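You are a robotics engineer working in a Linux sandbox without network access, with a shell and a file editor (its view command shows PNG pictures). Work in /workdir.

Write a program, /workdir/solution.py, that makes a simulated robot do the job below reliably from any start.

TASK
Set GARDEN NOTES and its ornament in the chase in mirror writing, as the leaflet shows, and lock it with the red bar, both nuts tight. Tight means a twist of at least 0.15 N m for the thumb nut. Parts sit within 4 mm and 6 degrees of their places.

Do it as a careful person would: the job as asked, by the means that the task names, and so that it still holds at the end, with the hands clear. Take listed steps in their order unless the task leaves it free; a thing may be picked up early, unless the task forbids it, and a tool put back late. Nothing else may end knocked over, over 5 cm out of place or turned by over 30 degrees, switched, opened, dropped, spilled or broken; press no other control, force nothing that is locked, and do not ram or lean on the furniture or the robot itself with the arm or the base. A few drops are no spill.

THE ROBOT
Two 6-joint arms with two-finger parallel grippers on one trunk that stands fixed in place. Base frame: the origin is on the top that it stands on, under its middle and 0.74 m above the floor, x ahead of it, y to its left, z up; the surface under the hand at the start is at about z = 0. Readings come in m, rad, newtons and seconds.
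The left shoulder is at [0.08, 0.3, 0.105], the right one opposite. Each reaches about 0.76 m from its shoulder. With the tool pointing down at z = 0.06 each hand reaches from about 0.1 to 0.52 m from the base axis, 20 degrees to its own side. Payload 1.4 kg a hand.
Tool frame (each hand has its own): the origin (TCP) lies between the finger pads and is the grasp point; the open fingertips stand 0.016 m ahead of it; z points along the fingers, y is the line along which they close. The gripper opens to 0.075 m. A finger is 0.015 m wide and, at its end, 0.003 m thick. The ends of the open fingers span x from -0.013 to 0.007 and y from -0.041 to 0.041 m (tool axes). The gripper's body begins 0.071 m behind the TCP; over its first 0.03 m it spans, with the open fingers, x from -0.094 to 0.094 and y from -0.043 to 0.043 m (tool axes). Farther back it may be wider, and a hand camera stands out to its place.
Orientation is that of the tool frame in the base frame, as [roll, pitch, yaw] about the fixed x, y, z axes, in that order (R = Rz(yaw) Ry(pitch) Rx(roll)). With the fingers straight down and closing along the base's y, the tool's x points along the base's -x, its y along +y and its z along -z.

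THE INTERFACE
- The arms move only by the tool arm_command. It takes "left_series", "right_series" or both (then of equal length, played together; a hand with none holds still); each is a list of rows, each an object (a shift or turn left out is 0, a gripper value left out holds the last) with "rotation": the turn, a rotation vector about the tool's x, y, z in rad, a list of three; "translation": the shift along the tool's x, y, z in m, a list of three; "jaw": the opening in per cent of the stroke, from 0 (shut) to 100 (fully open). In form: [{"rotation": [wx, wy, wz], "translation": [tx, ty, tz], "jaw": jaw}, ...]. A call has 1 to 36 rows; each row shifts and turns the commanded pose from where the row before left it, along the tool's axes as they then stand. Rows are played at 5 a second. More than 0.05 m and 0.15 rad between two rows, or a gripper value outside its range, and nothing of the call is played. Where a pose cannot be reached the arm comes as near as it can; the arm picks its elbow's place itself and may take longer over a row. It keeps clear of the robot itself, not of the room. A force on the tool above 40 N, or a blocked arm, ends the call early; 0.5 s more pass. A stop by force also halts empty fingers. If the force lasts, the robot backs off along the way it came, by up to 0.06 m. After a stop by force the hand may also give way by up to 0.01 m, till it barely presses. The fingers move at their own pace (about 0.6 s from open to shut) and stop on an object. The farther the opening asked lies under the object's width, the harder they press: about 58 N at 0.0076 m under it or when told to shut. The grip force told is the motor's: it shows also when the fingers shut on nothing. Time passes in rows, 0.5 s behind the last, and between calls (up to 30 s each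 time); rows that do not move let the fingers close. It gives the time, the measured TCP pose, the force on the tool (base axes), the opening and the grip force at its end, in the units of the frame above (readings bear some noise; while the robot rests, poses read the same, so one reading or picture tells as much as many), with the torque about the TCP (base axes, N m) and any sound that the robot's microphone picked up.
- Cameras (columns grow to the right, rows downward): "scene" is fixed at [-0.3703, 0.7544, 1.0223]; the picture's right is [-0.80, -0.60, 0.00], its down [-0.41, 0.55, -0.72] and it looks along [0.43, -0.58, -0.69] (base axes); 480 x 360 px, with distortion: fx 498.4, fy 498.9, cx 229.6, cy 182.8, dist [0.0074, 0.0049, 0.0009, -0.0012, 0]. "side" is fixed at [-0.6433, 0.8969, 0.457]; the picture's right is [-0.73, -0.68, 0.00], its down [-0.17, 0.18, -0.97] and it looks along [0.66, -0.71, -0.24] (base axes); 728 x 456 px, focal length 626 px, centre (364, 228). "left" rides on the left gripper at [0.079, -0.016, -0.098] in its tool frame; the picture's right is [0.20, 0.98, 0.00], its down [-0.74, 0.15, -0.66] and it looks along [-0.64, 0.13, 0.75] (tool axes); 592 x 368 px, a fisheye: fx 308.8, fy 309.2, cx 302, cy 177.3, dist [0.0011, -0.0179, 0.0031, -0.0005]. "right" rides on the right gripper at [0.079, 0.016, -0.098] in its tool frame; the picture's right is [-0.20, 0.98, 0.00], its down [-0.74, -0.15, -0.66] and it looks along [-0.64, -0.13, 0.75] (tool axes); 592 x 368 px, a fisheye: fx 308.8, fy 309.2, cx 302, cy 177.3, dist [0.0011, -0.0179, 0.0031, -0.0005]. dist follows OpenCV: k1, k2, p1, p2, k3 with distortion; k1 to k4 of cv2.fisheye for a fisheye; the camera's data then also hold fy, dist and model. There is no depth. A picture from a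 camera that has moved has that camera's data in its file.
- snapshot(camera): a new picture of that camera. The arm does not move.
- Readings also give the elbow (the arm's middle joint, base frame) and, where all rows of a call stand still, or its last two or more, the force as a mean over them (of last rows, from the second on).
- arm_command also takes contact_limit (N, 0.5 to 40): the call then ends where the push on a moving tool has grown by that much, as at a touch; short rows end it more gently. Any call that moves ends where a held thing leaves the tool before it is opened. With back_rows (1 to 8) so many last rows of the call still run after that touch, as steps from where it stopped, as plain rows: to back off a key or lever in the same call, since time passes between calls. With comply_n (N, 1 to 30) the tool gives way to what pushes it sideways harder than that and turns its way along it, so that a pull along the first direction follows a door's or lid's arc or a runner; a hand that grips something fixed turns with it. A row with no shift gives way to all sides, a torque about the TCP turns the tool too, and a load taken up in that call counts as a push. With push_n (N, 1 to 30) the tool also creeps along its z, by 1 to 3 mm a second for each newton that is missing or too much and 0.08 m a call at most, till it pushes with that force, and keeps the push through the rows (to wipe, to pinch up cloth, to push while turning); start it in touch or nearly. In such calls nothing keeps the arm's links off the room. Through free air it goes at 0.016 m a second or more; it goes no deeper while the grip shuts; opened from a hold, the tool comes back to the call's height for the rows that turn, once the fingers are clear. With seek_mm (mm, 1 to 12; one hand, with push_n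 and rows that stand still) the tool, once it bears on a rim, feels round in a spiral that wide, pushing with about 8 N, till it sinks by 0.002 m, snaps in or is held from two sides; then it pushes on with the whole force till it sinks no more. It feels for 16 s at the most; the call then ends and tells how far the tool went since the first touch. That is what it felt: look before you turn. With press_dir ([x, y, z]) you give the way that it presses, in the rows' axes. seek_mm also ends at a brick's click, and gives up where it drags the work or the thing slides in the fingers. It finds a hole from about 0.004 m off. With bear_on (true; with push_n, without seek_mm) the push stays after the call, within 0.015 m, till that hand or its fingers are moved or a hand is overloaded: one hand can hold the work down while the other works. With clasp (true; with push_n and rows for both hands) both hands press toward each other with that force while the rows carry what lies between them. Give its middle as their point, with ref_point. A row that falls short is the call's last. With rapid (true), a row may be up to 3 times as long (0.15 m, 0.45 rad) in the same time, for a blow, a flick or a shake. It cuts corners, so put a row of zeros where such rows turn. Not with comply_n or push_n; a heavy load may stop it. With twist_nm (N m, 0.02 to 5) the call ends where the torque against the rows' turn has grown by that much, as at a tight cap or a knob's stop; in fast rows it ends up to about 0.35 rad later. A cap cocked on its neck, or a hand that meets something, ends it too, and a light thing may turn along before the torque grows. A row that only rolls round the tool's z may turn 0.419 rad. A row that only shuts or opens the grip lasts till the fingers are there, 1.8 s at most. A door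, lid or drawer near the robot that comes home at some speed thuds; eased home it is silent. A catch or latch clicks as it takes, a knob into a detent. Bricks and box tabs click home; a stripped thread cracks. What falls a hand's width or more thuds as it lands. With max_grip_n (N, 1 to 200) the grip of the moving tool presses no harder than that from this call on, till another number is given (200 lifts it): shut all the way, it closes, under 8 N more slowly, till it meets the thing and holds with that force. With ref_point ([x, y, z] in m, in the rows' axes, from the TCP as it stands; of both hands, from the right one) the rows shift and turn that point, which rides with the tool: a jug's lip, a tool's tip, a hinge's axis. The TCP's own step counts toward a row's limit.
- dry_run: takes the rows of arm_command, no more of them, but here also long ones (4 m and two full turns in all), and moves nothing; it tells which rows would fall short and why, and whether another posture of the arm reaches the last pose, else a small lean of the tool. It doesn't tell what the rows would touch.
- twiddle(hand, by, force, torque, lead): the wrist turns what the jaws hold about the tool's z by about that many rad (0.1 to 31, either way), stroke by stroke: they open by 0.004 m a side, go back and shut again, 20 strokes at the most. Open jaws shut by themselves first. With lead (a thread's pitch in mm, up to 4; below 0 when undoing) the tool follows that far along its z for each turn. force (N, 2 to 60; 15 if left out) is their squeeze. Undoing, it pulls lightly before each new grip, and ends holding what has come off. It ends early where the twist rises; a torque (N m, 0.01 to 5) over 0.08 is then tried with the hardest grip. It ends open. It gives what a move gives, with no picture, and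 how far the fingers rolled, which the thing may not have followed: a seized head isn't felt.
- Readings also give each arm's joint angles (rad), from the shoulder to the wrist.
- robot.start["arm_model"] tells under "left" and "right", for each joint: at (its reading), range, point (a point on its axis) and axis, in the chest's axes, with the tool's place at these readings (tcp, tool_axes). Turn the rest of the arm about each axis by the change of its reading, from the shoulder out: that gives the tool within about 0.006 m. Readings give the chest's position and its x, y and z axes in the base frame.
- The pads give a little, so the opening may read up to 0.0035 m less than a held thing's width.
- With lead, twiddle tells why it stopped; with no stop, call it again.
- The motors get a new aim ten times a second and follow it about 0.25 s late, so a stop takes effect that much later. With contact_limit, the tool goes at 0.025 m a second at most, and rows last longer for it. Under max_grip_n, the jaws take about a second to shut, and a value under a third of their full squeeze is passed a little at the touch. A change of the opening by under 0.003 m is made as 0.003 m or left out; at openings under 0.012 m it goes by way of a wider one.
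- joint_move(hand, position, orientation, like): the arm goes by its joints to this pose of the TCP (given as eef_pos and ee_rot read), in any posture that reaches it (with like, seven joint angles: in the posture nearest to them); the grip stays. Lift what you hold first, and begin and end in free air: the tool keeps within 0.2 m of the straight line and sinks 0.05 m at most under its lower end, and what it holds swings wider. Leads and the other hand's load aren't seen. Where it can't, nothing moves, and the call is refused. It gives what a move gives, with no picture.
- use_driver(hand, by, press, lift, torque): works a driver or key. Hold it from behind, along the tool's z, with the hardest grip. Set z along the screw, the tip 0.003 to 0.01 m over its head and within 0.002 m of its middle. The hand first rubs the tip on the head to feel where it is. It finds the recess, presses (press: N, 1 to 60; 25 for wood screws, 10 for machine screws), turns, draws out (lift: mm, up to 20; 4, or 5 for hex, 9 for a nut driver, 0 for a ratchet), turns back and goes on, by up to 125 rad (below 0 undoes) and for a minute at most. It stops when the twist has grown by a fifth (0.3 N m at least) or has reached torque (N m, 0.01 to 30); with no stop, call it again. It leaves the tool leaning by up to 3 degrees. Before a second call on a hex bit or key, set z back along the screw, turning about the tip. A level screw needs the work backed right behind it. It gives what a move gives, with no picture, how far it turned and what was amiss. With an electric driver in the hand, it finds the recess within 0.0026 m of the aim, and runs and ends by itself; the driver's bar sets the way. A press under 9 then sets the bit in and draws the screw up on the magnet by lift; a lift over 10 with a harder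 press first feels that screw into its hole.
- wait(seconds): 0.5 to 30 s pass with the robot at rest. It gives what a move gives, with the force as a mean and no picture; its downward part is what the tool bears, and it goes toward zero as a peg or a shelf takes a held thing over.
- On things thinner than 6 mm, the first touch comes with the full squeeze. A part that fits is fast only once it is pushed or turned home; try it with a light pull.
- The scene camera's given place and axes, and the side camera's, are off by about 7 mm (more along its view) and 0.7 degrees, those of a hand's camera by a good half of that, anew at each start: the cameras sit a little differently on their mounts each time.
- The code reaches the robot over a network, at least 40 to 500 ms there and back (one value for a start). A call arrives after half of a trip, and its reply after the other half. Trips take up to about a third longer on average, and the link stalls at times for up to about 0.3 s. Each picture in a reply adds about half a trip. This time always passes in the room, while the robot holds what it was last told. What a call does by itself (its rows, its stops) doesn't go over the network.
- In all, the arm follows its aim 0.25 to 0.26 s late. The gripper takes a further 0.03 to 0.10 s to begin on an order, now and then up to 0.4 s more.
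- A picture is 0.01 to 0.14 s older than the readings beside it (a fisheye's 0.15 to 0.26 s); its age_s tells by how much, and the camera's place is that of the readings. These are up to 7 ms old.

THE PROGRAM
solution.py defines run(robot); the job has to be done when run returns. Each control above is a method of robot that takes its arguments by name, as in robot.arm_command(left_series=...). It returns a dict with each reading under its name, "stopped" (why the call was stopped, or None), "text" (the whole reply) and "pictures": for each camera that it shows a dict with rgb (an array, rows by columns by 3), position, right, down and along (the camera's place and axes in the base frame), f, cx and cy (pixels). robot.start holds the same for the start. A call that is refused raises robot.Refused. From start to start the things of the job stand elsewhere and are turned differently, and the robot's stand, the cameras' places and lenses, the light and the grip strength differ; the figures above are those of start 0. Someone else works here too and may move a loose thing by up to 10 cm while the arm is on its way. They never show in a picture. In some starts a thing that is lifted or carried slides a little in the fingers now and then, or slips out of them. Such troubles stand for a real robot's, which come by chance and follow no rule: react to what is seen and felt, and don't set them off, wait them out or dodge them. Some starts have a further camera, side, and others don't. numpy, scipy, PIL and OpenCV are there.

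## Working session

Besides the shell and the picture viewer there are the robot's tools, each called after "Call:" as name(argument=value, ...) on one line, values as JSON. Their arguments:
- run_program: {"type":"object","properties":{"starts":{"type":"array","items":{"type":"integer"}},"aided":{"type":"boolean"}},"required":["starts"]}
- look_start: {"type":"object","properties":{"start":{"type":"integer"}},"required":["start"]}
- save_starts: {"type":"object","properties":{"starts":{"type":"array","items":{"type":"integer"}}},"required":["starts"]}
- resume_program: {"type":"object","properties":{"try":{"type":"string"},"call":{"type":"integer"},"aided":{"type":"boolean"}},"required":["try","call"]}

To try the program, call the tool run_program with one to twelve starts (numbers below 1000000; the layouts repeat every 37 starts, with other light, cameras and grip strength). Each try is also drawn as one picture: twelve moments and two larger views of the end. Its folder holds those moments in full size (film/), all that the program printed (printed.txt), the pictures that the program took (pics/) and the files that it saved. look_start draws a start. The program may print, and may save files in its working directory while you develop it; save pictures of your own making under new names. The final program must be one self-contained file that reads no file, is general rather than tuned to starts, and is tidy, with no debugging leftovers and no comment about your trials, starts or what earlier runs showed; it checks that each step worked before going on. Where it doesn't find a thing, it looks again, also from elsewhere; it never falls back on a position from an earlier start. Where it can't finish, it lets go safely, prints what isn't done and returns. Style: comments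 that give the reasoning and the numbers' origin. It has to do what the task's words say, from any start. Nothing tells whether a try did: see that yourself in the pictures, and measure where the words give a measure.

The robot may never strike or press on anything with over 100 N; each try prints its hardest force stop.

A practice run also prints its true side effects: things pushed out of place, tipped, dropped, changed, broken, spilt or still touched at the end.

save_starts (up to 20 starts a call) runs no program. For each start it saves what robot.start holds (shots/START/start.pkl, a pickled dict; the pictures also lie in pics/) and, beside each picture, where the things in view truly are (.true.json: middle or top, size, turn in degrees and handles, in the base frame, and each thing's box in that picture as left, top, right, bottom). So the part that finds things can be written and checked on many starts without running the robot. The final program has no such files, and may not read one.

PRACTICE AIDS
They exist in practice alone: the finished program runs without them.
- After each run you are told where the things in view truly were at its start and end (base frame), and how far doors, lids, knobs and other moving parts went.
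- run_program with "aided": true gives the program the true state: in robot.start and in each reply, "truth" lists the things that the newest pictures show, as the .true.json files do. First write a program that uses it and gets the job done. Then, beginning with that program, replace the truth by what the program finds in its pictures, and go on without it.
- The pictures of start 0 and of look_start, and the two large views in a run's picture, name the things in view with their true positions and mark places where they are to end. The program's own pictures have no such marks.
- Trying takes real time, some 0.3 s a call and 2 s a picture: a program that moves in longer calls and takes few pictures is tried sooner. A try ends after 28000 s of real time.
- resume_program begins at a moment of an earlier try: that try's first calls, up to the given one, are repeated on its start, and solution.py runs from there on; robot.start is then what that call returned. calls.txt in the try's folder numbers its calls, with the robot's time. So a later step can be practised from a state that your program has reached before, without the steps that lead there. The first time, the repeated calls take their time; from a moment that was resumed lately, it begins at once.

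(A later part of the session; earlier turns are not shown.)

```bash
cd /workdir; mkdir -p keep/src025 && cp src/*.py keep/src025/; wc -l src/*.py; cat src/l_job.py
```

```text
    82 src/a_head.py
    31 src/b_glyphs.py
   102 src/c_parts.py
   140 src/d_kin.py
   153 src/e_view.py
   218 src/f_world.py
   129 src/g_find.py
   171 src/h_move.py
   220 src/i_look.py
   224 src/j_plan.py
   212 src/k_hand.py
   360 src/l_job.py
  2042 total
# ---------------------------------------------------------------- the job

# The leaflet's rows from left to right, with the head wall at the top: GARDEN, and NOTES with the leaf, mirrored.
ROWS = [[*"NEDRAG"], ["leaf", *"SETON"], []]
# The nuts' thread, measured from how they sink as they turn.
PITCH = 0.001
# How far each kind enters beside its place and over it (mm); the gaps leave room for the fingers and for errors.
ENTRY = dict.fromkeys(WIDTH, (5, -5, 2)) | dict(stick=(0, -7, 2), bar=(0, 0, 11), nut=(0, 0, 0))

Place = namedtuple("Place", "kind pose ends_row")


def layout():
    """The leaflet's steps: each part with its pose in the chase, packed against the head wall and to the left."""
    places, y = [], HEAD
    for row in ROWS:
        places.append(("stick", 0, y - STICK_WIDTH / 2, FLOOR, False))
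        x, y = -SIDE, y - STICK_WIDTH
        for kind in row:
            places.append((kind, x + WIDTH[kind] / 2, y - BLOCK_LENGTH / 2, FLOOR, kind == row[-1]))
            x += WIDTH[kind]
        y -= BLOCK_LENGTH
    places.append(("bar", 0, STUD_Y, FLOOR, False))
    places += [("nut", x, STUD_Y, FLOOR + BAR_TOP, False) for x in (-STUD_X, STUD_X)]
    return [Place(kind, shift(x * MM, y * MM, z * MM), last) for kind, x, y, z, last in places]


class Job(Handler):
    """Fills the chase step by step."""

    def at(self, place, x=0.0, y=0.0, z=0.0, lean=0.0):
        """A pose so many mm from a place."""
        return self.chase.pose @ place.pose @ shift(x * MM, y * MM, z * MM) @ turn(Y, lean)

    def holding(self, arm, place, *offset):
        """The tool's pose that has the held part so many mm from its place."""
        return self.at(place, *offset) @ inverse(arm.held.local)

    def misfit(self, thing, place):
        """How far (mm) the part's corners lie from where they belong, along each axis of the chase."""
        corners = footprint(thing.kind) * (thing.kind != "nut")
        offs = [apply(inverse(self.at(place)) @ thing.pose @ same, corners) - corners for same in symmetries(thing.kind)]
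        off = min(offs, key=lambda off: np.abs(off).sum()) / MM
        # A stick's glossy side can pass for the floor, which makes it seem up to 3 mm deeper in than it can be.
        off[:, Y] -= np.clip(off[:, Y].mean(), 0, 3) * (thing.kind == "stick")
        return np.abs(off).max(0)

    def stir(self):
        """A push may have moved the chase and anything in it a little."""
        self.scene.loosen(self.chase, sliding(0.0005, 0.003))
        for thing in self.scene.fixed:
            self.scene.loosen(thing, sliding(0.0007, 0.007))

    def check(self, thing, place):
        """The task allows 4 mm; the rest is left for the error of the pictures."""
        if not self.review(thing):
            raise Trouble(f"the {thing.kind} is not seen in its place")
        if self.misfit(thing, place).max() > 3:
            raise Trouble(f"the {thing.kind} lies {self.misfit(thing, place).max():.0f} mm off its place")

    def finals(self, room, place):
        """The ways to hold a part that let a hand set it in, each with its cost."""
        found = []
        grips = [grip for grip in grips_on(place.kind) if grip.quarter % 2 == 0 and not grip.slide]
        for arm, grip in itertools.product(self.scene.arms, grips):
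            if place.kind == "nut":
                turns = self.stroke(room, arm, place, grip) if abs(grip.tilt) < 20 * DEG else []
                cost = 12 / np.ptp(turns) + 10 * abs(grip.tilt) if len(turns) > 3 else np.inf
            else:
                cost = room.cost(arm, self.at(place, *ENTRY[place.kind]) @ grip.pose, grip.span + 0.001)
            if cost < np.inf:
                found.append((cost, arm, grip))
        return found

    def fetch(self, place):
        """Get a part for this place into a hand, by way of the table where one grip won't do."""
        for _ in range(4):
            things = self.find(place.kind)
            things = [thing for thing in things if thing.parent is self.chase] or things
            finals = self.finals(Room(self.scene, things[0] if things[0].parent else None), place)
            moves = [Room(self.scene, thing).next_move(thing, finals, self.at(place), self.banned) for thing in things]
            move = min(moves, key=lambda move: move.cost)
            if move.cost > TOO_RISKY + 3.4 * len(self.banned):
                raise Trouble(f"no hand can bring the {place.kind} to its place")
            self.take(move)
            if move.spot is None:
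                return move.arm
            self.put_down(move.arm, move.spot)
            self.banned.clear()
        raise Trouble(f"the {place.kind} does not come to lie as it should")

    def bring(self, place):
        """Fetch a part and carry it over its place. Returns the arm that holds it."""
        arm = self.fetch(place)
        self.carry(arm, self.at(place, *ENTRY[place.kind][:2], CARRY / MM - FLOOR))
        return arm

    def found_at(self, place, within):
        """The part that an earlier try has left within so many mm of this place, if any."""
        for thing in self.scene.loose():
            if thing.kind == place.kind and thing.parent and np.all(self.misfit(thing, place) < within):
                return thing

    def hover(self, arm, place, *offset, within=0.0012):
        """Hold the part just over what it must clear, and correct that from a picture."""
        for _ in range(4):
            tool = self.holding(arm, place, *offset)
            arm.settle(tool, 0.002)
            self.follow(arm)
            if not self.chase.confirmed:
                self.scene.lose(self.chase)
                self.survey(["chase"])
                self.carry(arm, raised(self.at(place, *offset), 0.015))
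            elif length((tool - self.holding(arm, place, *offset))[:3, 3]) < 2 * within:
                break
        if length((arm.pose - self.holding(arm, place, *offset))[:2, 3]) > within:
            arm.settle(self.holding(arm, place, *offset), within, 6)

    def set_block(self, place):
        """Enter clear of the others and slide home. The arm is soft sideways (0.5 N a mm), so aiming 3 mm too far
        packs the row. The last block has 2 mm to spare, so it packs the row from above the wall and then goes down."""
        if thing := self.found_at(place, 2):
            return thing
        arm = self.bring(place)
        thing, (x, y, z) = arm.held, ENTRY[place.kind]
        self.hover(arm, place, x, y, BLOCK_TOP + 5)
        if place.ends_row:
            over_wall = WALL_TOP - FLOOR + 4
            arm.lower(self.holding(arm, place, x, y, over_wall))
            arm.shake(self.holding(arm, place, -3, y, over_wall))
            x = -3
        arm.lower(self.holding(arm, place, x, y, z))
        arm.glide(self.holding(arm, place, x, 1, z), self.holding(arm, place, -3, 2, z), pace=0.003)
        arm.shake(self.holding(arm, place, -3, 2, z))
        arm.glide(self.holding(arm, place, -1, 0.5, -1), pace=0.002)
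        self.stir()
        self.release(arm, self.chase)
        return thing

    def set_stick(self, place):
        stick = self.found_at(place, (2.5, 14, 3)) or self.lay_stick(self.bring(place), place)
        if not self.review(stick) or self.misfit(stick, place)[X] > 2.5:
            raise Trouble("the stick does not lie between the walls")
        self.push_home(stick, place)
        return stick

    def lay_stick(self, arm, place):
        """A stick has 2 mm to spare in length, so one end goes in first and finds its wall, then the other follows."""
        thing, (_, y, z) = arm.held, ENTRY["stick"]
        room = Room(self.scene)
        end = min((1, -1), key=lambda end: room.cost(arm, self.holding(arm, place, 0, y, 10, end * 5 * DEG), arm.width, False))
        # Leant by 5 degrees its ends lie 7 mm under and over its middle.
        lean = end * 5 * DEG
        self.hover(arm, place, -4 * end, y, BLOCK_TOP + 10, lean)
        arm.lower(self.holding(arm, place, -4 * end, y, z + 7.5, lean))
        arm.shake(self.holding(arm, place, 4 * end, y, z + 7.5, lean))
        arm.glide(*[self.holding(arm, place, 4 * end, y, z + 7.5 * share, lean * share) for share in np.linspace(1, 0, 6)],
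                  pace=0.002)
        arm.glide(self.holding(arm, place, end, y, -0.5), pace=0.002)
        self.stir()
        self.release(arm, self.chase, 0.004)
        return thing

    def fingertips_at(self, place):
        """The best arm and grip for reaching with shut fingers where this place's part would be held."""
        ways = [(cost + abs(grip.tilt) + np.abs(arm.joints_for(self.at(place) @ grip.pose) - arm.joints).max(), arm, grip)
                for cost, arm, grip in self.finals(Room(self.scene, self.found_at(place, 15)), place)]
        if not ways:
            raise Trouble(f"no hand reaches the {place.kind} in the chase")
        return min(ways, key=lambda way: way[0])[1:]

    def push_home(self, stick, place):
        """Push the stick to the head with the shut fingers, which are 4 mm thick where they touch it.

        The bar will have only 1 mm to spare, so all must be packed."""
        arm, grip = self.fingertips_at(place)
        touch = -STICK_WIDTH / 2 - 4
        for beyond in (6, 9, 12):
            short = (inverse(self.at(place)) @ stick.pose)[Y, 3] / MM
            behind, ahead = (self.at(place, 0, y) @ grip.pose for y in (short + touch - 4, touch + beyond))
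            self.travel(arm, raised(behind, 0.03), jaw=0)
            arm.lower(behind)
            arm.glide(ahead, pace=0.003)
            arm.shake(ahead)
            arm.glide(self.at(place, 0, touch - 4) @ grip.pose, pace=0.005)
            arm.rise(CARRY)
            self.stir()
            self.scene.loosen(self.chase, sliding(0.002, 0.01))
            self.scene.put(stick, self.chase, place.pose, lying(0.0015, 0.02))
            self.scene.look(arm, reaches=(10, 6, 4, 2))
            if stick not in self.scene.things or self.misfit(stick, place)[Y] < 1:
                return

    def set_bar(self, place):
        bar = self.found_at(place, (5, 5, 20)) or self.lay_bar(self.bring(place), place)
        if not self.review(bar):
            raise Trouble("the bar is not seen on its studs")
        if self.misfit(bar, place).max() > 2:
            # It hangs askew on the studs, so press its middle down.
            arm, grip = self.fingertips_at(place)
            touch = self.at(place, 0, 0, BAR_TOP - TIP_HEIGHT["bar"]) @ grip.pose
            self.travel(arm, raised(touch, 0.03), jaw=0)
            arm.lower(raised(touch, -0.001))
            arm.rise(CARRY - 0.01)
            self.scene.put(bar, self.chase, place.pose, lying(0.001, 0.01))
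            self.scene.look(arm)
        return bar

    def lay_bar(self, arm, place):
        """The fingers don't fit between bar and stick, so the bar is let go half way down the studs."""
        thing, studs = arm.held, STUD_TOP - FLOOR
        for _ in range(4):
            self.hover(arm, place, 0, 0, studs + 3, within=0.0007)
            for _ in range(2):
                arm.shake(self.holding(arm, place, 0, 0, studs - 3.5))
            if self.misfit(thing, place)[Z] < studs - 2:
                break
        else:
            raise Trouble("the bar does not go onto the studs")
        arm.lower(self.holding(arm, place, *ENTRY["bar"]))
        self.release(arm, self.chase, 0.006)
        return thing

    def stroke(self, room, arm, place, grip):
        """The longest run of turns round a stud at which the hand is at ease, clockwise."""
        turns = np.arange(0, -4 * np.pi, -10 * DEG)
        costs = np.tile([room.cost(arm, self.at(place) @ turn(Z, angle) @ grip.pose, grip.span + OPENING, False, 0.02)
                         for angle in turns[:36]], 2)
        runs = [list(run) for easy, run in itertools.groupby(range(72), lambda i: costs[i] < costs.min() + 2) if easy]
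        return turns[max(runs, key=len)[:36]] if runs else []

    def set_nut(self, place):
        nut = self.found_at(place, (4, 4, 10))
        if nut:
            arm, grip = self.fingertips_at(place)
        else:
            arm = self.fetch(place)
            nut, grip = arm.held, arm.grip
        turns = self.stroke(Room(self.scene, nut), arm, place, grip)
        if arm.held:
            self.start_nut(arm, place._replace(pose=place.pose @ turn(Z, turns[0])))
        self.screw(arm, grip, nut, place, turns)
        return nut

    def start_nut(self, arm, stud):
        nut, top = arm.held, STUD_TOP - FLOOR - BAR_TOP
        self.carry(arm, self.at(stud, 0, 0, CARRY / MM - BAR_TOP))
        for _ in range(4):
            self.hover(arm, stud, 0, 0, top + 3, within=0.0007)
            arm.shake(self.holding(arm, stud, 0, 0, top - 2.5))
            # On the stud it sinks 2.5 mm into its lead-in; on the stud's rim it stays above the top.
            if self.height(nut, stud) > top - 1.3:
                arm.play(rest=3, push_n=5, seek_mm=3)
            if self.height(nut, stud) < top - 1:
                return
        raise Trouble("the nut does not go onto the stud")

    def height(self, thing, place):
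        return (inverse(self.at(place)) @ thing.pose)[Z, 3] / MM

    def screw(self, arm, grip, nut, place, turns):
        """Run the nut down stroke by stroke, till the twist rises with the nut on the bar."""
        scene, wide = self.scene, grip.span + OPENING

        def tool(angle, down=0.0):
            """The nut is round, so its pose counts only as a place."""
            return self.at(place, 0, 0, self.height(nut, place) - down / MM) @ turn(Z, angle) @ hold

        def twist(start, pace, torque):
            """Turn on to the stroke's end, bearing down a little. Returns the turn at which the twist stopped it."""
            angles = np.append(np.arange(start, turns[-1], -pace)[1:], turns[-1])
            tools = [tool(angle, 0.0007 + PITCH * (start - angle) / (2 * np.pi)) for angle in angles]
            if arm.glide(*tools, pace=0.042, rest=1, twist_nm=torque):
                middle = (turns[0] + turns[-1]) / 2
                return middle + wrap(yaw_of(inverse(self.at(place)) @ arm.pose @ inverse(hold)) - middle)

        def grasp(look):
            """The jaws centre the soft arm on the nut, so 2.5 mm are near enough."""
            arm.settle(tool(turns[0]), 0.0025)
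            if look:
                scene.look(arm)
                if not nut.confirmed:
                    raise Trouble("the nut is not seen on its stud")
            if length((arm.pose - tool(turns[0]))[:3, 3] * [1, 1, 1.5]) > 0.003:
                arm.settle(tool(turns[0]), 0.002)
            arm.play(jaw=0, rest=2)
            if not arm.holds(grip):
                arm.play(jaw=wide, rest=2)
                raise Trouble("the jaws missed the nut on its stud")

        hold = inverse(nut.local) if arm.held else grip.pose
        scene.put(nut, self.chase, place.pose @ shift(z=self.height(nut, place) * MM), [0.0005] * 3 + [0.003] * 3)
        if not arm.held:
            self.travel(arm, tool(turns[0], -0.025), jaw=wide)
            scene.look(arm)
            arm.settle(tool(turns[0], -0.015), 0.002)
            arm.lower(tool(turns[0]))
            grasp(True)
        arm.held = None
        for count in range(int(12 * 2 * np.pi / np.ptp(turns)) + 6):
            # Fast strokes stop up to 0.35 rad (0.16 N m) late; the slow try after it proves the twist.
            stop = twist(turns[0], 0.14, 0.2)
            tight = stop is not None and twist(stop, 0.04, 0.27) is not None
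            arm.play(jaw=wide, rest=2)
            turned = turns[0] - (turns[-1] if stop is None else stop)
            nut.local = raised(nut.local, -PITCH * turned / (2 * np.pi))
            scene.loosen(nut, [0, 0, 0.0006, 0, 0, 0])
            scene.loosen(self.chase, sliding(0.0005, 0.01))
            if tight:
                break
            hold = grip.pose
            arm.glide(*[tool(angle, -0.001) for angle in np.linspace(turns[0] - turned, turns[0], int(turned / 0.14) + 2)],
                      pace=0.042)
            grasp(count < 2 or count % 3 == 1)
        else:
            raise Trouble("the nut does not get tight")
        arm.rise(CARRY - 0.01)
        scene.look(arm)

    def fill(self, places):
        """Do the first of these steps, trying again after a trouble."""
        place = places[0]
        self.banned.clear()
        for attempt in range(10):
            try:
                for arm in self.scene.arms if attempt else ():
                    self.free_hand(arm)
                # A part that was lost from sight may lie in the way, so all of this kind are sought.
                self.survey(["chase"] + [other.kind for other in places if other.kind == place.kind], 12)
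                thing = {"stick": self.set_stick, "bar": self.set_bar, "nut": self.set_nut}.get(place.kind, self.set_block)(place)
                self.check(thing, place)
                self.scene.fixed.append(thing)
                return
            except Trouble as trouble:
                print(f"{place.kind}: {trouble}")
        raise Trouble(f"the {place.kind} could not be set")

    def withdraw(self):
        for step, arm in itertools.product((self.free_hand, self.park), self.scene.arms):
            for _ in range(2):
                try:
                    step(arm)
                    break
                except Trouble as trouble:
                    print(f"Withdrawing the {arm.name} hand: {trouble}")


def run(robot):
    job, places = Job(robot), layout()
    try:
        job.prepare()
        job.survey(["chase"] + [place.kind for place in places], 30)
        job.sound_wall()
        while places:
            job.fill(places)
            places.pop(0)
    except Trouble as trouble:
        print(f"Stopped: {trouble}.")
    job.withdraw()
    print("Not done: " + ", ".join(place.kind for place in places) if places else "The forme is set and locked.")
```

```bash
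cd /workdir; cat src/k_hand.py
```

```text
# ---------------------------------------------------------------- handling

class Handler:
    """Finds parts, takes them up and puts them down, with one hand at a time."""

    def __init__(self, robot):
        self.scene = Scene(robot)
        self.banned, self.lenses = [], {}

    @property
    def chase(self):
        for chase in self.scene.of_kind("chase"):
            return chase
        raise Trouble("the chase is not to be found")

    def park(self, arm):
        if np.abs(arm.joints - PARKED).max() > 0.1:
            arm.play(arm.aims_for(Room(self.scene).way(arm, arm.tool_at(PARKED)), 0.04))

    def travel(self, arm, tool, jaw=None):
        """Two still rows end the way, because a picture is up to 0.26 s older than the readings."""
        for other in self.scene.arms:
            if other is not arm:
                self.park(other)
        arm.play(arm.aims_for(Room(self.scene).way(arm, tool), 0.04), jaw=jaw, rest=2)

    def prepare(self):
        """Find each camera's place on its hand from two pictures, and shut the jaws, which then hide less."""
        for arm in self.scene.arms:
            # The fingers may start just over something, or on either side of it.
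            arm.rise(0.2 - arm.pose[Z, 3])
            self.park(arm)
            arm.play(jaw=STROKE, rest=2)
            lens = self.lenses[arm] = self.scene.snapshot(arm)
            fit_mount(arm, [View(self.scene.robot.start["pictures"][arm.name]), lens])
            arm.play(jaw=0, rest=1)
            lens.hide_robot(arm)
            self.scene.mind(arm.foot[:3, 3], 0.58, np.clip(4 * GRID[..., X], 0, 0.4) + 0.1 * (GRID[..., X] > 0))

    def missing(self, kinds):
        for thing in self.scene.things:
            if thing.sure and thing.kind in kinds and thing not in self.scene.fixed:
                kinds = kinds[:kinds.index(thing.kind)] + kinds[kinds.index(thing.kind) + 1:]
        return kinds

    def glance(self, interest, postures):
        """Look from the safe posture that shows most of what is of interest, and strike it off the list."""
        scene, room = self.scene, Room(self.scene)

        def worth(entry):
            arm, joints = entry
            # The wall's place is still rough in the first pictures.
            risk = room.risk(arm, joints, 0, [(0, 0, TIP)], 0.05)
            shown = well_within(self.lenses[arm].shows(GRID[::2, ::2], arm.tool_at(joints) @ arm.mount)[1], 2 * CELL)
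            effort = 4 + np.abs(joints - arm.joints).max()
            return (risk < 3) * np.exp(-risk) * (1e-6 + interest[shown].sum()) / effort

        arm, joints = postures.pop(np.argmax([worth(entry) for entry in postures]))
        try:
            self.travel(arm, arm.tool_at(joints), jaw=0)
        except Trouble as trouble:
            if any(arm.held for arm in scene.arms):
                raise
            return print("On the way to a look:", trouble)
        view = scene.look(arm, SHAPES, reaches=(10, 6, 4, 2))
        # What the arms have hidden is less worth another look, too.
        scene.interest[well_within(self.lenses[arm].shows(GRID, view.camera)[1])] *= 0.3

    def lookouts(self):
        leans = [(side, lean * DEG) for side in (-1, 1) for lean in (0, 25)] + [(0, 0)]
        return [(arm, posture(arm.sign * heading * DEG, shoulder, *lean)) for arm in self.scene.arms
                for heading in range(-75, 76, 15) for shoulder in (-0.33, 0.05, 0.24) for lean in leans]

    def survey(self, kinds, looks=25):
        """Look round till a part is known for each of these kinds."""
        scene, grid, postures = self.scene, GRID[::2, ::2], self.lookouts()
        for _ in range(looks):
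            missing = set(self.missing(kinds))
            if not missing:
                break
            # The parts lie together, so what is missing is likely near what is found, where there is room for it.
            apart = np.min([length(grid - thing.pose[:3, 3]) for thing in scene.things] or [1], 0)
            interest = scene.interest[:, ::2, ::2] * (0.1 + np.exp(-(apart / 0.2) ** 2)) * (grid[..., Y] > scene.wall() - 0.1)
            interest[0] *= bool(missing - LONG)
            interest[1] *= 5.0 ** -np.sign(cv2.erode(scene.bare, disc(0.02))[::2, ::2])
            interest[1] *= apart > min([SHAPES[kind][0].high[Y] + 0.02 for kind in missing & LONG], default=9)
            for thing in scene.things:
                if not thing.sure:
                    interest[0] += 3 * (length(grid - thing.pose[:3, 3]) < 0.03)
            self.glance(interest, postures)

    def sound_wall(self):
        """Look along the right edge of what is known, till the wall is seen or too far off to matter."""
        grid, postures = GRID[::2, ::2], self.lookouts()
        for _ in range(5):
            if not self.scene.wall_feet() and self.scene.wall() > self.scene.rightmost() - 0.15:
                beyond = (np.abs(grid[..., Y] - self.scene.wall() + 0.08) < 0.06) & (np.abs(grid[..., X] - 0.28) < 0.2)
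                self.glance(np.array([beyond, 0 * beyond], float), postures)

    def review(self, thing):
        """Where the last picture leaves a part in doubt, look from elsewhere. True if it is confirmed."""
        near, postures = length(GRID[::2, ::2] - thing.pose[:3, 3]) < 0.04, self.lookouts()
        for _ in range(3):
            if thing in self.scene.things and not thing.confirmed:
                self.scene.loosen(thing, sliding(0.003, 0.03))
                self.glance(np.array([near, near], float), postures)
        if thing in self.scene.things and not thing.confirmed:
            self.scene.lose(thing, astray=True)
        return thing in self.scene.things

    def find(self, kind):
        self.survey([kind])
        if self.missing([kind]):
            raise Trouble(f"no {kind} is to be found")
        return [thing for thing in self.scene.loose() if thing.kind == kind and thing.sure]

    def confirm(self, arm, thing):
        """Look at a part that the hand is about to take."""
        before = thing.pose
        view = self.scene.look(arm)
        if thing in self.scene.things and not thing.confirmed:
            self.scene.lose(thing)
            self.scene.absorb(arm, view, sight(view, [thing.kind]), (6, 4, 2))
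        if thing not in self.scene.things or before[:3, X] @ thing.pose[:3, X] < 0:
            self.banned.clear()
            raise Trouble(f"the {thing.kind} does not lie as it seemed to")

    def take(self, move):
        arm, thing, grip = move.arm, move.thing, move.grip

        def grasp():
            return thing.pose @ move.symmetry @ grip.pose

        # The grip counts as failed till the part is safely put somewhere.
        self.banned.append((arm, *grip[2:]))
        # The last look is from 35 mm over the table, where the fingertips still clear every part.
        over = 0.035 - TIP_HEIGHT[thing.kind] * MM + (thing.parent is not None) * FLOOR * MM
        self.travel(arm, raised(grasp(), CARRY - 0.005), jaw=grip.span + OPENING)
        for _ in range(4):
            arm.shake(raised(grasp(), over))
            self.confirm(arm, thing)
            if length((arm.pose - raised(grasp(), over))[:3, 3]) < 0.004:
                break
        if length((arm.pose - grasp())[:2, 3]) > 0.002:
            arm.settle(raised(grasp(), over), 0.002)
        arm.lower(grasp())
        arm.settle(grasp(), 0.0013)
        arm.play(jaw=0, rest=2)
        if not arm.holds(grip):
            arm.play(jaw=grip.span + OPENING, rest=2)
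            self.scene.loosen(thing, lying(0.005, 0.2))
            raise Trouble(f"the jaws missed the {thing.kind}")
        # The jaws centre and square the part; along their faces it stays as it lay.
        off = step_of(grip.pose @ inverse(arm.pose) @ thing.pose @ move.symmetry)
        local = inverse(grip.pose) @ pose_of(off)
        local = pose_of(step_of(local @ grip.pose) * [1, 0, 1, 0, 1, 0]) @ inverse(grip.pose)
        self.scene.put(thing, arm, local, [0.0007] * 3 + [0.012] * 3)
        arm.held, arm.grip = thing, grip
        arm.rise(CARRY)

    def follow(self, arm):
        """Look at the held part and at where it goes. It may have slid in the fingers since the last look."""
        scene, thing = self.scene, arm.held
        before = thing.support
        scene.look(arm)
        if thing.support < max(0.55, before - 0.12):
            along, about = np.abs(thing.local[Y, :3]) < 0.7, np.abs(thing.local[Y, :3]) > 0.7
            scene.loosen(thing, np.r_[0.005 * along, 0.15 * about])
            scene.update(arm, scene.views[arm], (24, 16, 10, 6, 4, 2))

    def carry(self, arm, goal):
        """A long part that has tipped in the fingers must be seen before it comes lower."""
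        self.travel(arm, goal @ inverse(arm.held.local))
        if arm.held.kind in ("stick", "bar"):
            self.follow(arm)

    def release(self, arm, parent, opening=OPENING):
        """Let go, rise and look. The part drops to the table or to the chase's floor."""
        thing, arm.held = arm.held, None
        arm.play(jaw=arm.grip.span + opening, rest=2)
        local = level(inverse(parent.pose) @ thing.pose, FLOOR * MM) if parent else level(thing.pose, 0)
        self.scene.put(thing, parent, local, lying(0.002, 0.03))
        arm.rise(CARRY - 0.01)
        self.scene.look(arm, reaches=(10, 6, 4, 2))

    def put_down(self, arm, spot):
        self.carry(arm, raised(spot, CARRY))
        # No part is thinner than 10 mm, so a touch within 8 mm is the table's.
        arm.lower(raised(spot, -0.001) @ inverse(arm.held.local), 0.008)
        self.release(arm, None)

    def free_hand(self, arm):
        """After a trouble: be clear of the parts, with nothing in the hand."""
        thing = arm.held
        if thing and not arm.holds(arm.grip):
            arm.held = None
            self.scene.lose(thing, astray=True)
            self.banned.clear()
        low = arm.pose[Z, 3] < CARRY + 0.025
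        if (thing or low) and not arm.held and arm.reply[arm.name + "_grasp_force"] > 3:
            arm.play(jaw=arm.width + 0.008, rest=2)
        if low:
            arm.rise(CARRY + 0.03 - arm.pose[Z, 3])
        if arm.held:
            room = Room(self.scene)
            spots = itertools.islice(room.spots(thing.kind, thing.pose, thing.pose), 300)
            costs = [(room.setting_down(arm, spot, arm.grip) + detour, spot) for spot, detour in spots]
            if not costs:
                raise Trouble(f"there is no room to put the {thing.kind} down")
            self.put_down(arm, min(costs, key=lambda entry: entry[0])[1])
```

```bash
cd /workdir; cat src/h_move.py src/i_look.py
```

```text
# ---------------------------------------------------------------- moving

# How far each joint rests from its aim through friction, as its readings show.
DEAD_BAND = np.array([2.5, 6, 5, 9.5, 6.5, 10]) * 1e-3


def line(start, end, pace):
    """Poses from start to end in steps of at most pace, and of 3.5 rad for each metre of it."""
    step = step_of(inverse(start) @ end)
    count = int(max(length(step[:3]), length(step[3:]) / 3.5) / pace) + 1
    return [start @ pose_of(step * (i + 1) / count) for i in range(count)]


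def raised(pose, height):
    return shift(z=height) @ pose


class Arm(ArmModel):
    """Moves a hand to true poses."""

    def __init__(self, name, robot):
        super().__init__(name)
        self.robot, self.reply, self.held, self.grip = robot, robot.start, None, None
        self.read(robot.start)
        self.aim, self.trim = self.motor_pose(self.joints), np.zeros(6)
        self.other, self.idled, self.casts, self.barred = None, True, [], []

    def motor_pose(self, joints):
        return self.foot @ chain(joints)[-1]

    def take_in(self, reply):
        """While one hand is commanded, the other's commanded pose sinks to its measured one."""
        self.reply, self.other.idled = reply, True
        self.read(reply)
        self.other.read(reply)

    def reset_aim(self):
        """Rows count from the commanded pose, which a stop, falling short or idling leave unknown; so set it anew."""
        self.aim, self.idled = self.motor_pose(self.joints), False
        try:
            self.take_in(self.robot.joint_move(
                hand=self.name, position=self.aim[:3, 3].tolist(), like=list(self.reply[self.name + "_joint angles"]),
                orientation=Rotation.from_matrix(self.aim[:3, :3]).as_euler("xyz").tolist()))
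        except self.robot.Refused as refusal:
            print("The aim could not be set anew:", refusal)

    def play(self, aims=(), jaw=None, rest=0, **options):
        """Send the motors through these poses, one to a row. True if they stopped early, as the options ask."""
        aims = list(aims)
        aims += [aims[-1] if aims else self.aim] * rest
        for first in range(0, len(aims), 36):
            rows = []
            for aim in aims[first:first + 36]:
                step = step_of(inverse(self.aim) @ aim)
                rows.append({"translation": step[:3].tolist(), "rotation": step[3:].tolist()})
                self.aim = aim
            if jaw is not None:
                rows[0]["jaw"] = float(np.clip(jaw / STROKE * 100, 0, 100))
            try:
                self.take_in(self.robot.arm_command(**{self.name + "_series": rows}, **options))
            except self.robot.Refused as refusal:
                self.idled = True
                raise Trouble(str(refusal)) from None
            stopped = self.reply["stopped"]
            if stopped or "push_n" in options or "out of reach" in self.reply["text"]:
                self.reset_aim()
            if self.held and not self.holds(self.grip):
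                raise Trouble(f"the {self.held.kind} has slipped")
            if stopped and not options:
                raise Trouble(stopped)
            if stopped:
                return True
        return False

    def holds(self, grip):
        """The pads give by up to 3.5 mm."""
        return -0.004 < self.width - grip.span < 0.002

    def aims_for(self, postures, pace):
        if self.idled:
            self.reset_aim()
        aims = [self.aim]
        for joints in postures:
            aims += line(aims[-1], self.motor_pose(joints + self.trim), pace)
        return aims[1:]

    def reach(self, tool):
        joints = self.joints_for(tool)
        if leeway(joints).min() < -0.01:
            raise Trouble(f"the {self.name} hand can't reach there")
        return joints

    def glide(self, *tools, pace=0.02, **options):
        """Go straight from one true pose to the next."""
        return self.play(self.aims_for(map(self.reach, tools), pace), **options)

    def shake(self, tool, strength=1.8):
        """Go there and shake the joints ever less, so that friction leaves them near their aims."""
        joints = self.reach(tool)
        shakes = [joints + DEAD_BAND * size * (-1) ** i for i, size in enumerate(np.linspace(strength, 0.8, 6))]
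        self.play(self.aims_for([joints, *shakes, joints], 0.02))

    def settle(self, tool, within=0.0015, tries=4):
        """In free air: the joints stick about 1 mm off at random, so shake again till the hand is near enough."""
        for _ in range(tries):
            self.shake(tool)
            error = length((self.pose - tool)[:3, 3] * [1, 1, 0.7])
            if error < 0.006:
                self.trim = 0.9 * self.trim + 0.3 * (self.reach(tool) - self.joints)
            else:
                self.reset_aim()
            if error < within:
                return
        if error > 0.005:
            self.barred.append(tool)
            raise Trouble(f"the {self.name} hand stays {error / MM:.0f} mm short")

    def lower(self, tool, within=0.0025):
        """Go down gently, each joint aimed ahead by what friction holds it back.

        Friction alone can stop the move once; what stops it twice is in the way."""
        for limit in (7, 10):
            joints = self.reach(tool)
            ahead = np.clip((joints - self.joints) / 2, -DEAD_BAND, DEAD_BAND)
            stopped = self.play(self.aims_for([self.joints + ahead, joints + ahead], 0.005), contact_limit=limit)
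            if not stopped or (self.pose - tool)[Z, 3] < within:
                return
        raise Trouble(f"something is in the way, {(self.pose - tool)[Z, 3] / MM:.0f} mm too high")

    def rise(self, height):
        """Go straight up, as far as the joints allow."""
        joints = np.clip(self.joints_for(raised(self.pose, height)), LOWEST, HIGHEST)
        self.play(self.aims_for([joints], 0.012), rest=1)

    def posture_over(self, tool, points):
        """The posture nearest to a pose. A joint at its limit lets the hand sink, so it is aimed higher till the
        lowest of these points on it is where it should be."""
        lowest = apply(tool, points)[:, Z].min()
        for _ in range(8):
            joints = np.clip(self.joints_for(tool), LOWEST + 0.02, HIGHEST - 0.02)
            sag = lowest - apply(self.tool_at(joints), points)[:, Z].min()
            if sag < 0.002:
                break
            tool = raised(tool, 1.3 * sag)
        return joints

    def arc(self, tool, points, dip, bow, begin, end):
        """Postures on a way round the arm's foot to this pose, with what the hand holds kept level.

        The way is drawn in by dip and bowed to the left by bow. The hand turns between the shares begin and end."""
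        ends = []
        for pose in (self.pose, tool):
            x, y, z = pose[:3, 3] - self.foot[:3, 3]
            heading, yaw = np.arctan2(y, x), np.arctan2(-pose[0, 1], pose[1, 1])
            lean = step_of(turn(Z, -yaw) @ pose @ DOWN)[3:]
            ends.append(np.r_[np.hypot(x, y), heading, z, wrap(yaw - heading), lean])
        change = np.abs(ends[1] - ends[0])
        way = change[0] + 2 * abs(dip) + 0.3 * change[1] + 2 * bow
        count = int(max(way, change[2], (change[1] + length(change[3:]) / (end - begin)) / 3.5) / 0.035) + 3
        postures = []
        for share in np.linspace(0, 1, count + 1)[1:]:
            radius, heading, z = (ends[0] + (ends[1] - ends[0]) * share)[:3]
            roll, *lean = (ends[0] + (ends[1] - ends[0]) * np.interp(share, (begin, end), (0, 1)))[3:]
            bulge = min(1, 3.5 * share, 3.5 - 3.5 * share)
            radius -= min(dip * bulge, max(0, radius - 0.2))
            heading += bow * bulge / radius
            pose = self.foot @ turn(Z, heading) @ shift(radius, 0, z) @ turn(Z, roll) @ pose_of([0, 0, 0, *lean]) @ DOWN
            postures.append(self.posture_over(pose, points))
        return postures


# ---------------------------------------------------------------- looking

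# The table within the arms' reach, as a map with a cell for each centimetre.
CELL, CORNER = 0.01, np.array([-0.1, -0.9])
GRID = np.stack([*np.meshgrid(CORNER[X] + CELL * np.arange(90), CORNER[Y] + CELL * np.arange(180)), np.zeros((180, 90))], -1)

# The table before the arms, and the strip in which the wall on the right is sought, with a cell for each 3 mm across.
AHEAD = GRID[50:130, 15:60]
STRIP = np.stack(np.broadcast_arrays(np.arange(0.05, 0.5, 0.01)[:, None], np.arange(-0.37, -0.95, -0.003), 0), -1)


def disc(radius):
    return cv2.getStructuringElement(cv2.MORPH_ELLIPSE, (2 * round(radius / CELL) + 1,) * 2)


def well_within(shown, cell=CELL):
    """Where the middle of a small part, and of a long one, may lie for a picture to show enough of it."""
    return np.array([cv2.erode(np.uint8(shown), disc(radius * CELL / cell)) for radius in (0.02, 0.06)]) > 0


def on_map(image, points, outside=0):
    return View.pick(image, (points[..., :2] - CORNER) / CELL, outside)


def footprint(kind, margin=0.0):
    x, y = SHAPES[kind][0].high[:2] + margin
    return np.c_[rectangle(-x, x, -y, y), np.zeros(4)]


def crown(kind):
    return np.array([0, 0, SHAPES[kind][-1].high[Z]])


class Scene(World):
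    """The tracked world, and how pictures add parts to it and take them out."""

    def __init__(self, robot):
        super().__init__([Arm(name, robot) for name in ("right", "left")])
        self.arms[0].other, self.arms[1].other = self.arms[::-1]
        self.robot, self.views, self.fixed, self.wall_rays, self.astray = robot, {}, [], [], set()
        # Where parts have lain, where the table is seen to be bare (above 0) or not, and what is worth a look
        # for a small part and for a long one.
        self.used, self.bare = np.zeros(GRID.shape[:2], np.uint8), np.zeros(GRID.shape[:2], np.float32)
        self.interest = np.zeros((2, *GRID.shape[:2]))

    def of_kind(self, kind):
        return [thing for thing in self.things if thing.kind == kind]

    def loose(self):
        return [t for t in self.things if t.kind != "chase" and t not in self.fixed and t.parent not in self.arms]

    def mind(self, place, radius, weight):
        self.interest = np.maximum(self.interest, weight * (length(GRID[..., :2] - place[:2]) < radius))

    def lose(self, thing, astray=False):
        """It is not where it was; it can have been moved by 10 cm. Astray, it may lie on top of others."""
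        if astray:
            self.astray.add(thing.kind)
        if thing.sure:
            self.mind(thing.pose[:3, 3], 0.13, 3)
            self.bare[length(GRID - thing.pose[:3, 3]) < 0.13] = 0
        self.remove(thing)

    def snapshot(self, arm):
        return View(self.robot.snapshot(camera=arm.name)["pictures"][arm.name])

    def look(self, arm, search=(), reaches=(6, 4, 2)):
        """Take a picture and track; search it for these kinds, and for any that are not where they were."""
        view = self.views[arm] = self.snapshot(arm)
        self.age_slack(arm)
        view.hide_robot(arm, self.arms)
        view.camera = arm.pose @ arm.mount
        if view.camera[Z, 3] > 0.22 or not arm.casts:
            arm.casts += view.cast_over(AHEAD)
        view.rgb /= np.median(arm.casts or [np.ones(3)], 0).astype(np.float32)
        self.seek_wall(arm, view)
        view.paint_over(self.wall() + 0.015)
        self.absorb(arm, view, sight(view, search), reaches)
        gone = [t for t in self.loose() if t.shown > 0.6 * t.outline and t.support < (0.33 if t.sure else 0.55)
                and view.shows(t.pose[None, None, :3, 3], view.camera)[1].all()]
        for thing in gone:
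            self.lose(thing)
        if gone:
            self.absorb(arm, view, sight(view, {thing.kind for thing in gone}), reaches)
        for thing in self.loose():
            if thing.kind == "S" and thing.confirmed:
                self.vote_on(thing, view)
        self.chart(arm, view)
        return view

    def vote_on(self, thing, view):
        """The bows of the S differ by only 1.2 mm, so all pictures vote on which way round it lies, near ones more."""
        upright, turned = (raggedness(view, thing.kind, thing.pose @ turn(Z, angle)) for angle in (0, np.pi))
        thing.votes += np.nan_to_num(turned - upright) / length((thing.pose - view.camera)[:3, 3]) ** 2
        if thing.votes < 0:
            thing.votes = -thing.votes
            self.turn_round(thing)

    def seek_wall(self, arm, view):
        """The wall is bluer than the table by about 0.15. Keep the rays to its foot, where the hue steps up for good."""
        pixels, good = view.shows(STRIP, view.camera)
        r, _, b = cv2.split(View.pick(cv2.blur(view.rgb, (3, 3)), pixels))
        hues = np.where(good, (b - r) / (b + r + 6), np.nan)
        means = np.lib.stride_tricks.sliding_window_view(hues, 5, 1).mean(2)
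        before, behind, far = means[:, :-12], means[:, 5:-7], means[:, 12:]
        steps = np.where((np.abs(before) < 0.08) & (np.minimum(behind, far) - before > 0.07), behind - before, 0)
        rows = np.flatnonzero(steps.max(1) > 0)
        if len(rows) >= 8:
            columns = steps.argmax(1)[rows] + 4
            rays = view.rays((pixels[rows, columns] + pixels[rows, columns + 1]) / 2)
            self.wall_rays = self.wall_rays[-11:] + [(arm, arm.joints, rays)]

    def rightmost(self):
        """The least y of the parts, and of the room that the right arm has at its start."""
        return min([apply(thing.pose, footprint(thing.kind))[:, Y].min() for thing in self.things if thing.sure] + [-0.41])

    def wall_feet(self):
        """The y of points on the wall's foot. Its rays are laid on the table anew, as the arms' errors get better known."""
        feet, limit = [], self.rightmost() + 0.015
        for arm, joints, rays in self.wall_rays:
            camera = arm.tool_at(joints) @ arm.mount
            rays = rays @ camera[:3, :3].T
            feet += [y for y in camera[Y, 3] - camera[Z, 3] * rays[:, Y] / rays[:, Z] if y < limit]
        return feet if len(feet) >= 15 else []

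    def wall(self):
        """The wall's y. Till it is seen, it may stand right behind the parts or the bare table."""
        return np.median(self.wall_feet() or min([self.rightmost() - 0.01, *GRID[(self.bare > 0).sum(1) > 12, 0, Y] + 0.04]))

    def chart(self, arm, view):
        """Enter in the maps what the picture shows."""
        pixels, good = view.shows(GRID, view.camera)
        self.interest[well_within(good)] *= 0.3
        covered = np.zeros(good.shape, np.uint8)
        covered[good] = cast(self.things, self.poses_in(arm), view.rays(pixels[good]))[2] >= 0
        good &= cv2.dilate(covered, disc(CELL)) == 0
        r, g, b = cv2.split(View.pick(cv2.blur(view.rgb, (3, 3)), pixels))
        plain = (np.abs(r - b) < 0.11 * (r + b)) & (np.abs(r - g) < 0.05 * (r + g))
        self.bare = np.clip(self.bare + np.float32(good * (2 * plain - 1)), -2, 2)
        for thing in self.things:
            if thing.sure and thing.parent is None:
                corners = (apply(thing.pose, footprint(thing.kind))[:, :2] - CORNER) / CELL
                cv2.fillConvexPoly(self.used, np.int32(np.rint(corners)), 1)

    def pair_up(self, arm, view, sighted):
        """Which known thing is each sighted part? All pairs must agree on how far the arm errs.

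        Where several agree on more than the filter thinks possible, the filter is wrong about the arm."""
        poses, sensitivity, pairs = self.poses_in(arm), arm.sensitivity(), []
        for kind, pose, _ in sighted:
            pixel = view.project(apply(inverse(view.camera) @ pose, crown(kind)))
            for thing in self.of_kind(kind):
                index = self.things.index(thing)
                points = np.tile(apply(poses[index], crown(kind)), (2, 1))
                rows = self.rows(arm, sensitivity, poses, points, view.slopes(points, np.eye(2)), np.full(2, index))
                near = length(pixel - view.project(points[0])) < 12 + 3 * np.sqrt(np.trace(rows @ self.covariance @ rows.T))
                off = (on_plane(view, pixel, thing) - thing.pose[:3, 3])[:2]
                if length(off) < 0.1 and abs(wrap(yaw_of(thing.pose) - yaw_of(pose), min(PERIOD[kind], np.pi))) < 15 * DEG:
                    pairs.append((thing, pixel, off, near))
        groups = [([pair for pair in pairs if length(pair[2] - off) < 0.022], length(off)) for _, _, off, _ in pairs]
        group = max(groups, key=lambda group: len(group[0]) - group[1], default=[[]])[0]
        expected = [pair for pair in group if pair[3]]
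        if len(group) > 2 * len(expected) + 1:
            self.loosen(arm, arm.SPREAD)
            expected = group
        return [(thing, crown(thing.kind), pixel) for thing, pixel, _, _ in expected]

    def absorb(self, arm, view, sighted, reaches):
        """Update from a picture, and take in the sighted parts that are new."""
        first = view.camera
        self.update(arm, view, reaches, self.pair_up(arm, view, sighted))
        new = []
        for kind, pose, share in sorted(sighted, key=lambda entry: entry[0] != "chase"):
            pose = view.camera @ inverse(first) @ pose
            pixel = view.project(apply(inverse(view.camera) @ pose, crown(kind)))
            thing = Thing(kind, turn(Z, yaw_of(pose)))
            thing.local[:2, 3] = on_plane(view, pixel, thing)[:2]
            if share > 0.58 and self.admit(thing, pixel, share, view, pose):
                new.append((thing, crown(kind), pixel))
        if new:
            self.update(arm, view, reaches, new)
        for thing, _, _ in new:
            if not thing.confirmed:
                self.remove(thing)

    def admit(self, thing, pixel, share, view, fitted):
        """Add a sighted part, unless a known one at its place fits the picture as well."""
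        if thing.kind == "chase" and self.of_kind("chase"):
            return False
        rivals = [t for t in self.things if "chase" not in (t.kind, thing.kind)
                  and length((on_plane(view, pixel, t) - t.pose[:3, 3])[:2]) < 0.016]
        for rival in rivals:
            if rival not in self.loose() or rival.confirmed and try_out(view, rival.kind, rival.pose)[0] > share - 0.05:
                return False
        for rival in rivals:
            self.remove(rival)
        for chase in self.of_kind("chase"):
            # What lies within the chase's outline lies on its floor.
            raised_thing = Thing(thing.kind, shift(z=FLOOR * MM))
            local = inverse(chase.pose) @ shift(*on_plane(view, pixel, raised_thing)[:2]) @ turn(Z, yaw_of(thing.pose))
            if np.all(np.abs(local[:2, 3]) < np.array([SIDE, CHASE_Y]) * MM):
                thing.parent, thing.local = chase, shift(*local[:2, 3], FLOOR * MM) @ turn(Z, yaw_of(local))
        for content in self.things if thing.kind == "chase" else ():
            if content.parent and content.parent not in self.arms:
                content.parent = thing
        self.add(thing, lying(0.03, 0.1))
        if thing.kind in self.astray:
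            # A nut's outline hardly tells its tilt.
            tilt = 0 if thing.kind == "nut" else 0.06
            thing.local = thing.local @ inverse(thing.pose) @ (fitted if tilt else level(fitted, fitted[Z, 3]))
            self.loosen(thing, [0, 0, 0.01, tilt, tilt, 0])
        return True


def on_plane(view, pixel, thing):
    """Where a pixel's ray meets the level of the thing's top."""
    eye, ray = view.camera[:3, 3], view.camera[:3, :3] @ view.rays(pixel)
    return eye + ray * (apply(thing.pose, crown(thing.kind))[Z] - eye[Z]) / ray[Z]
```

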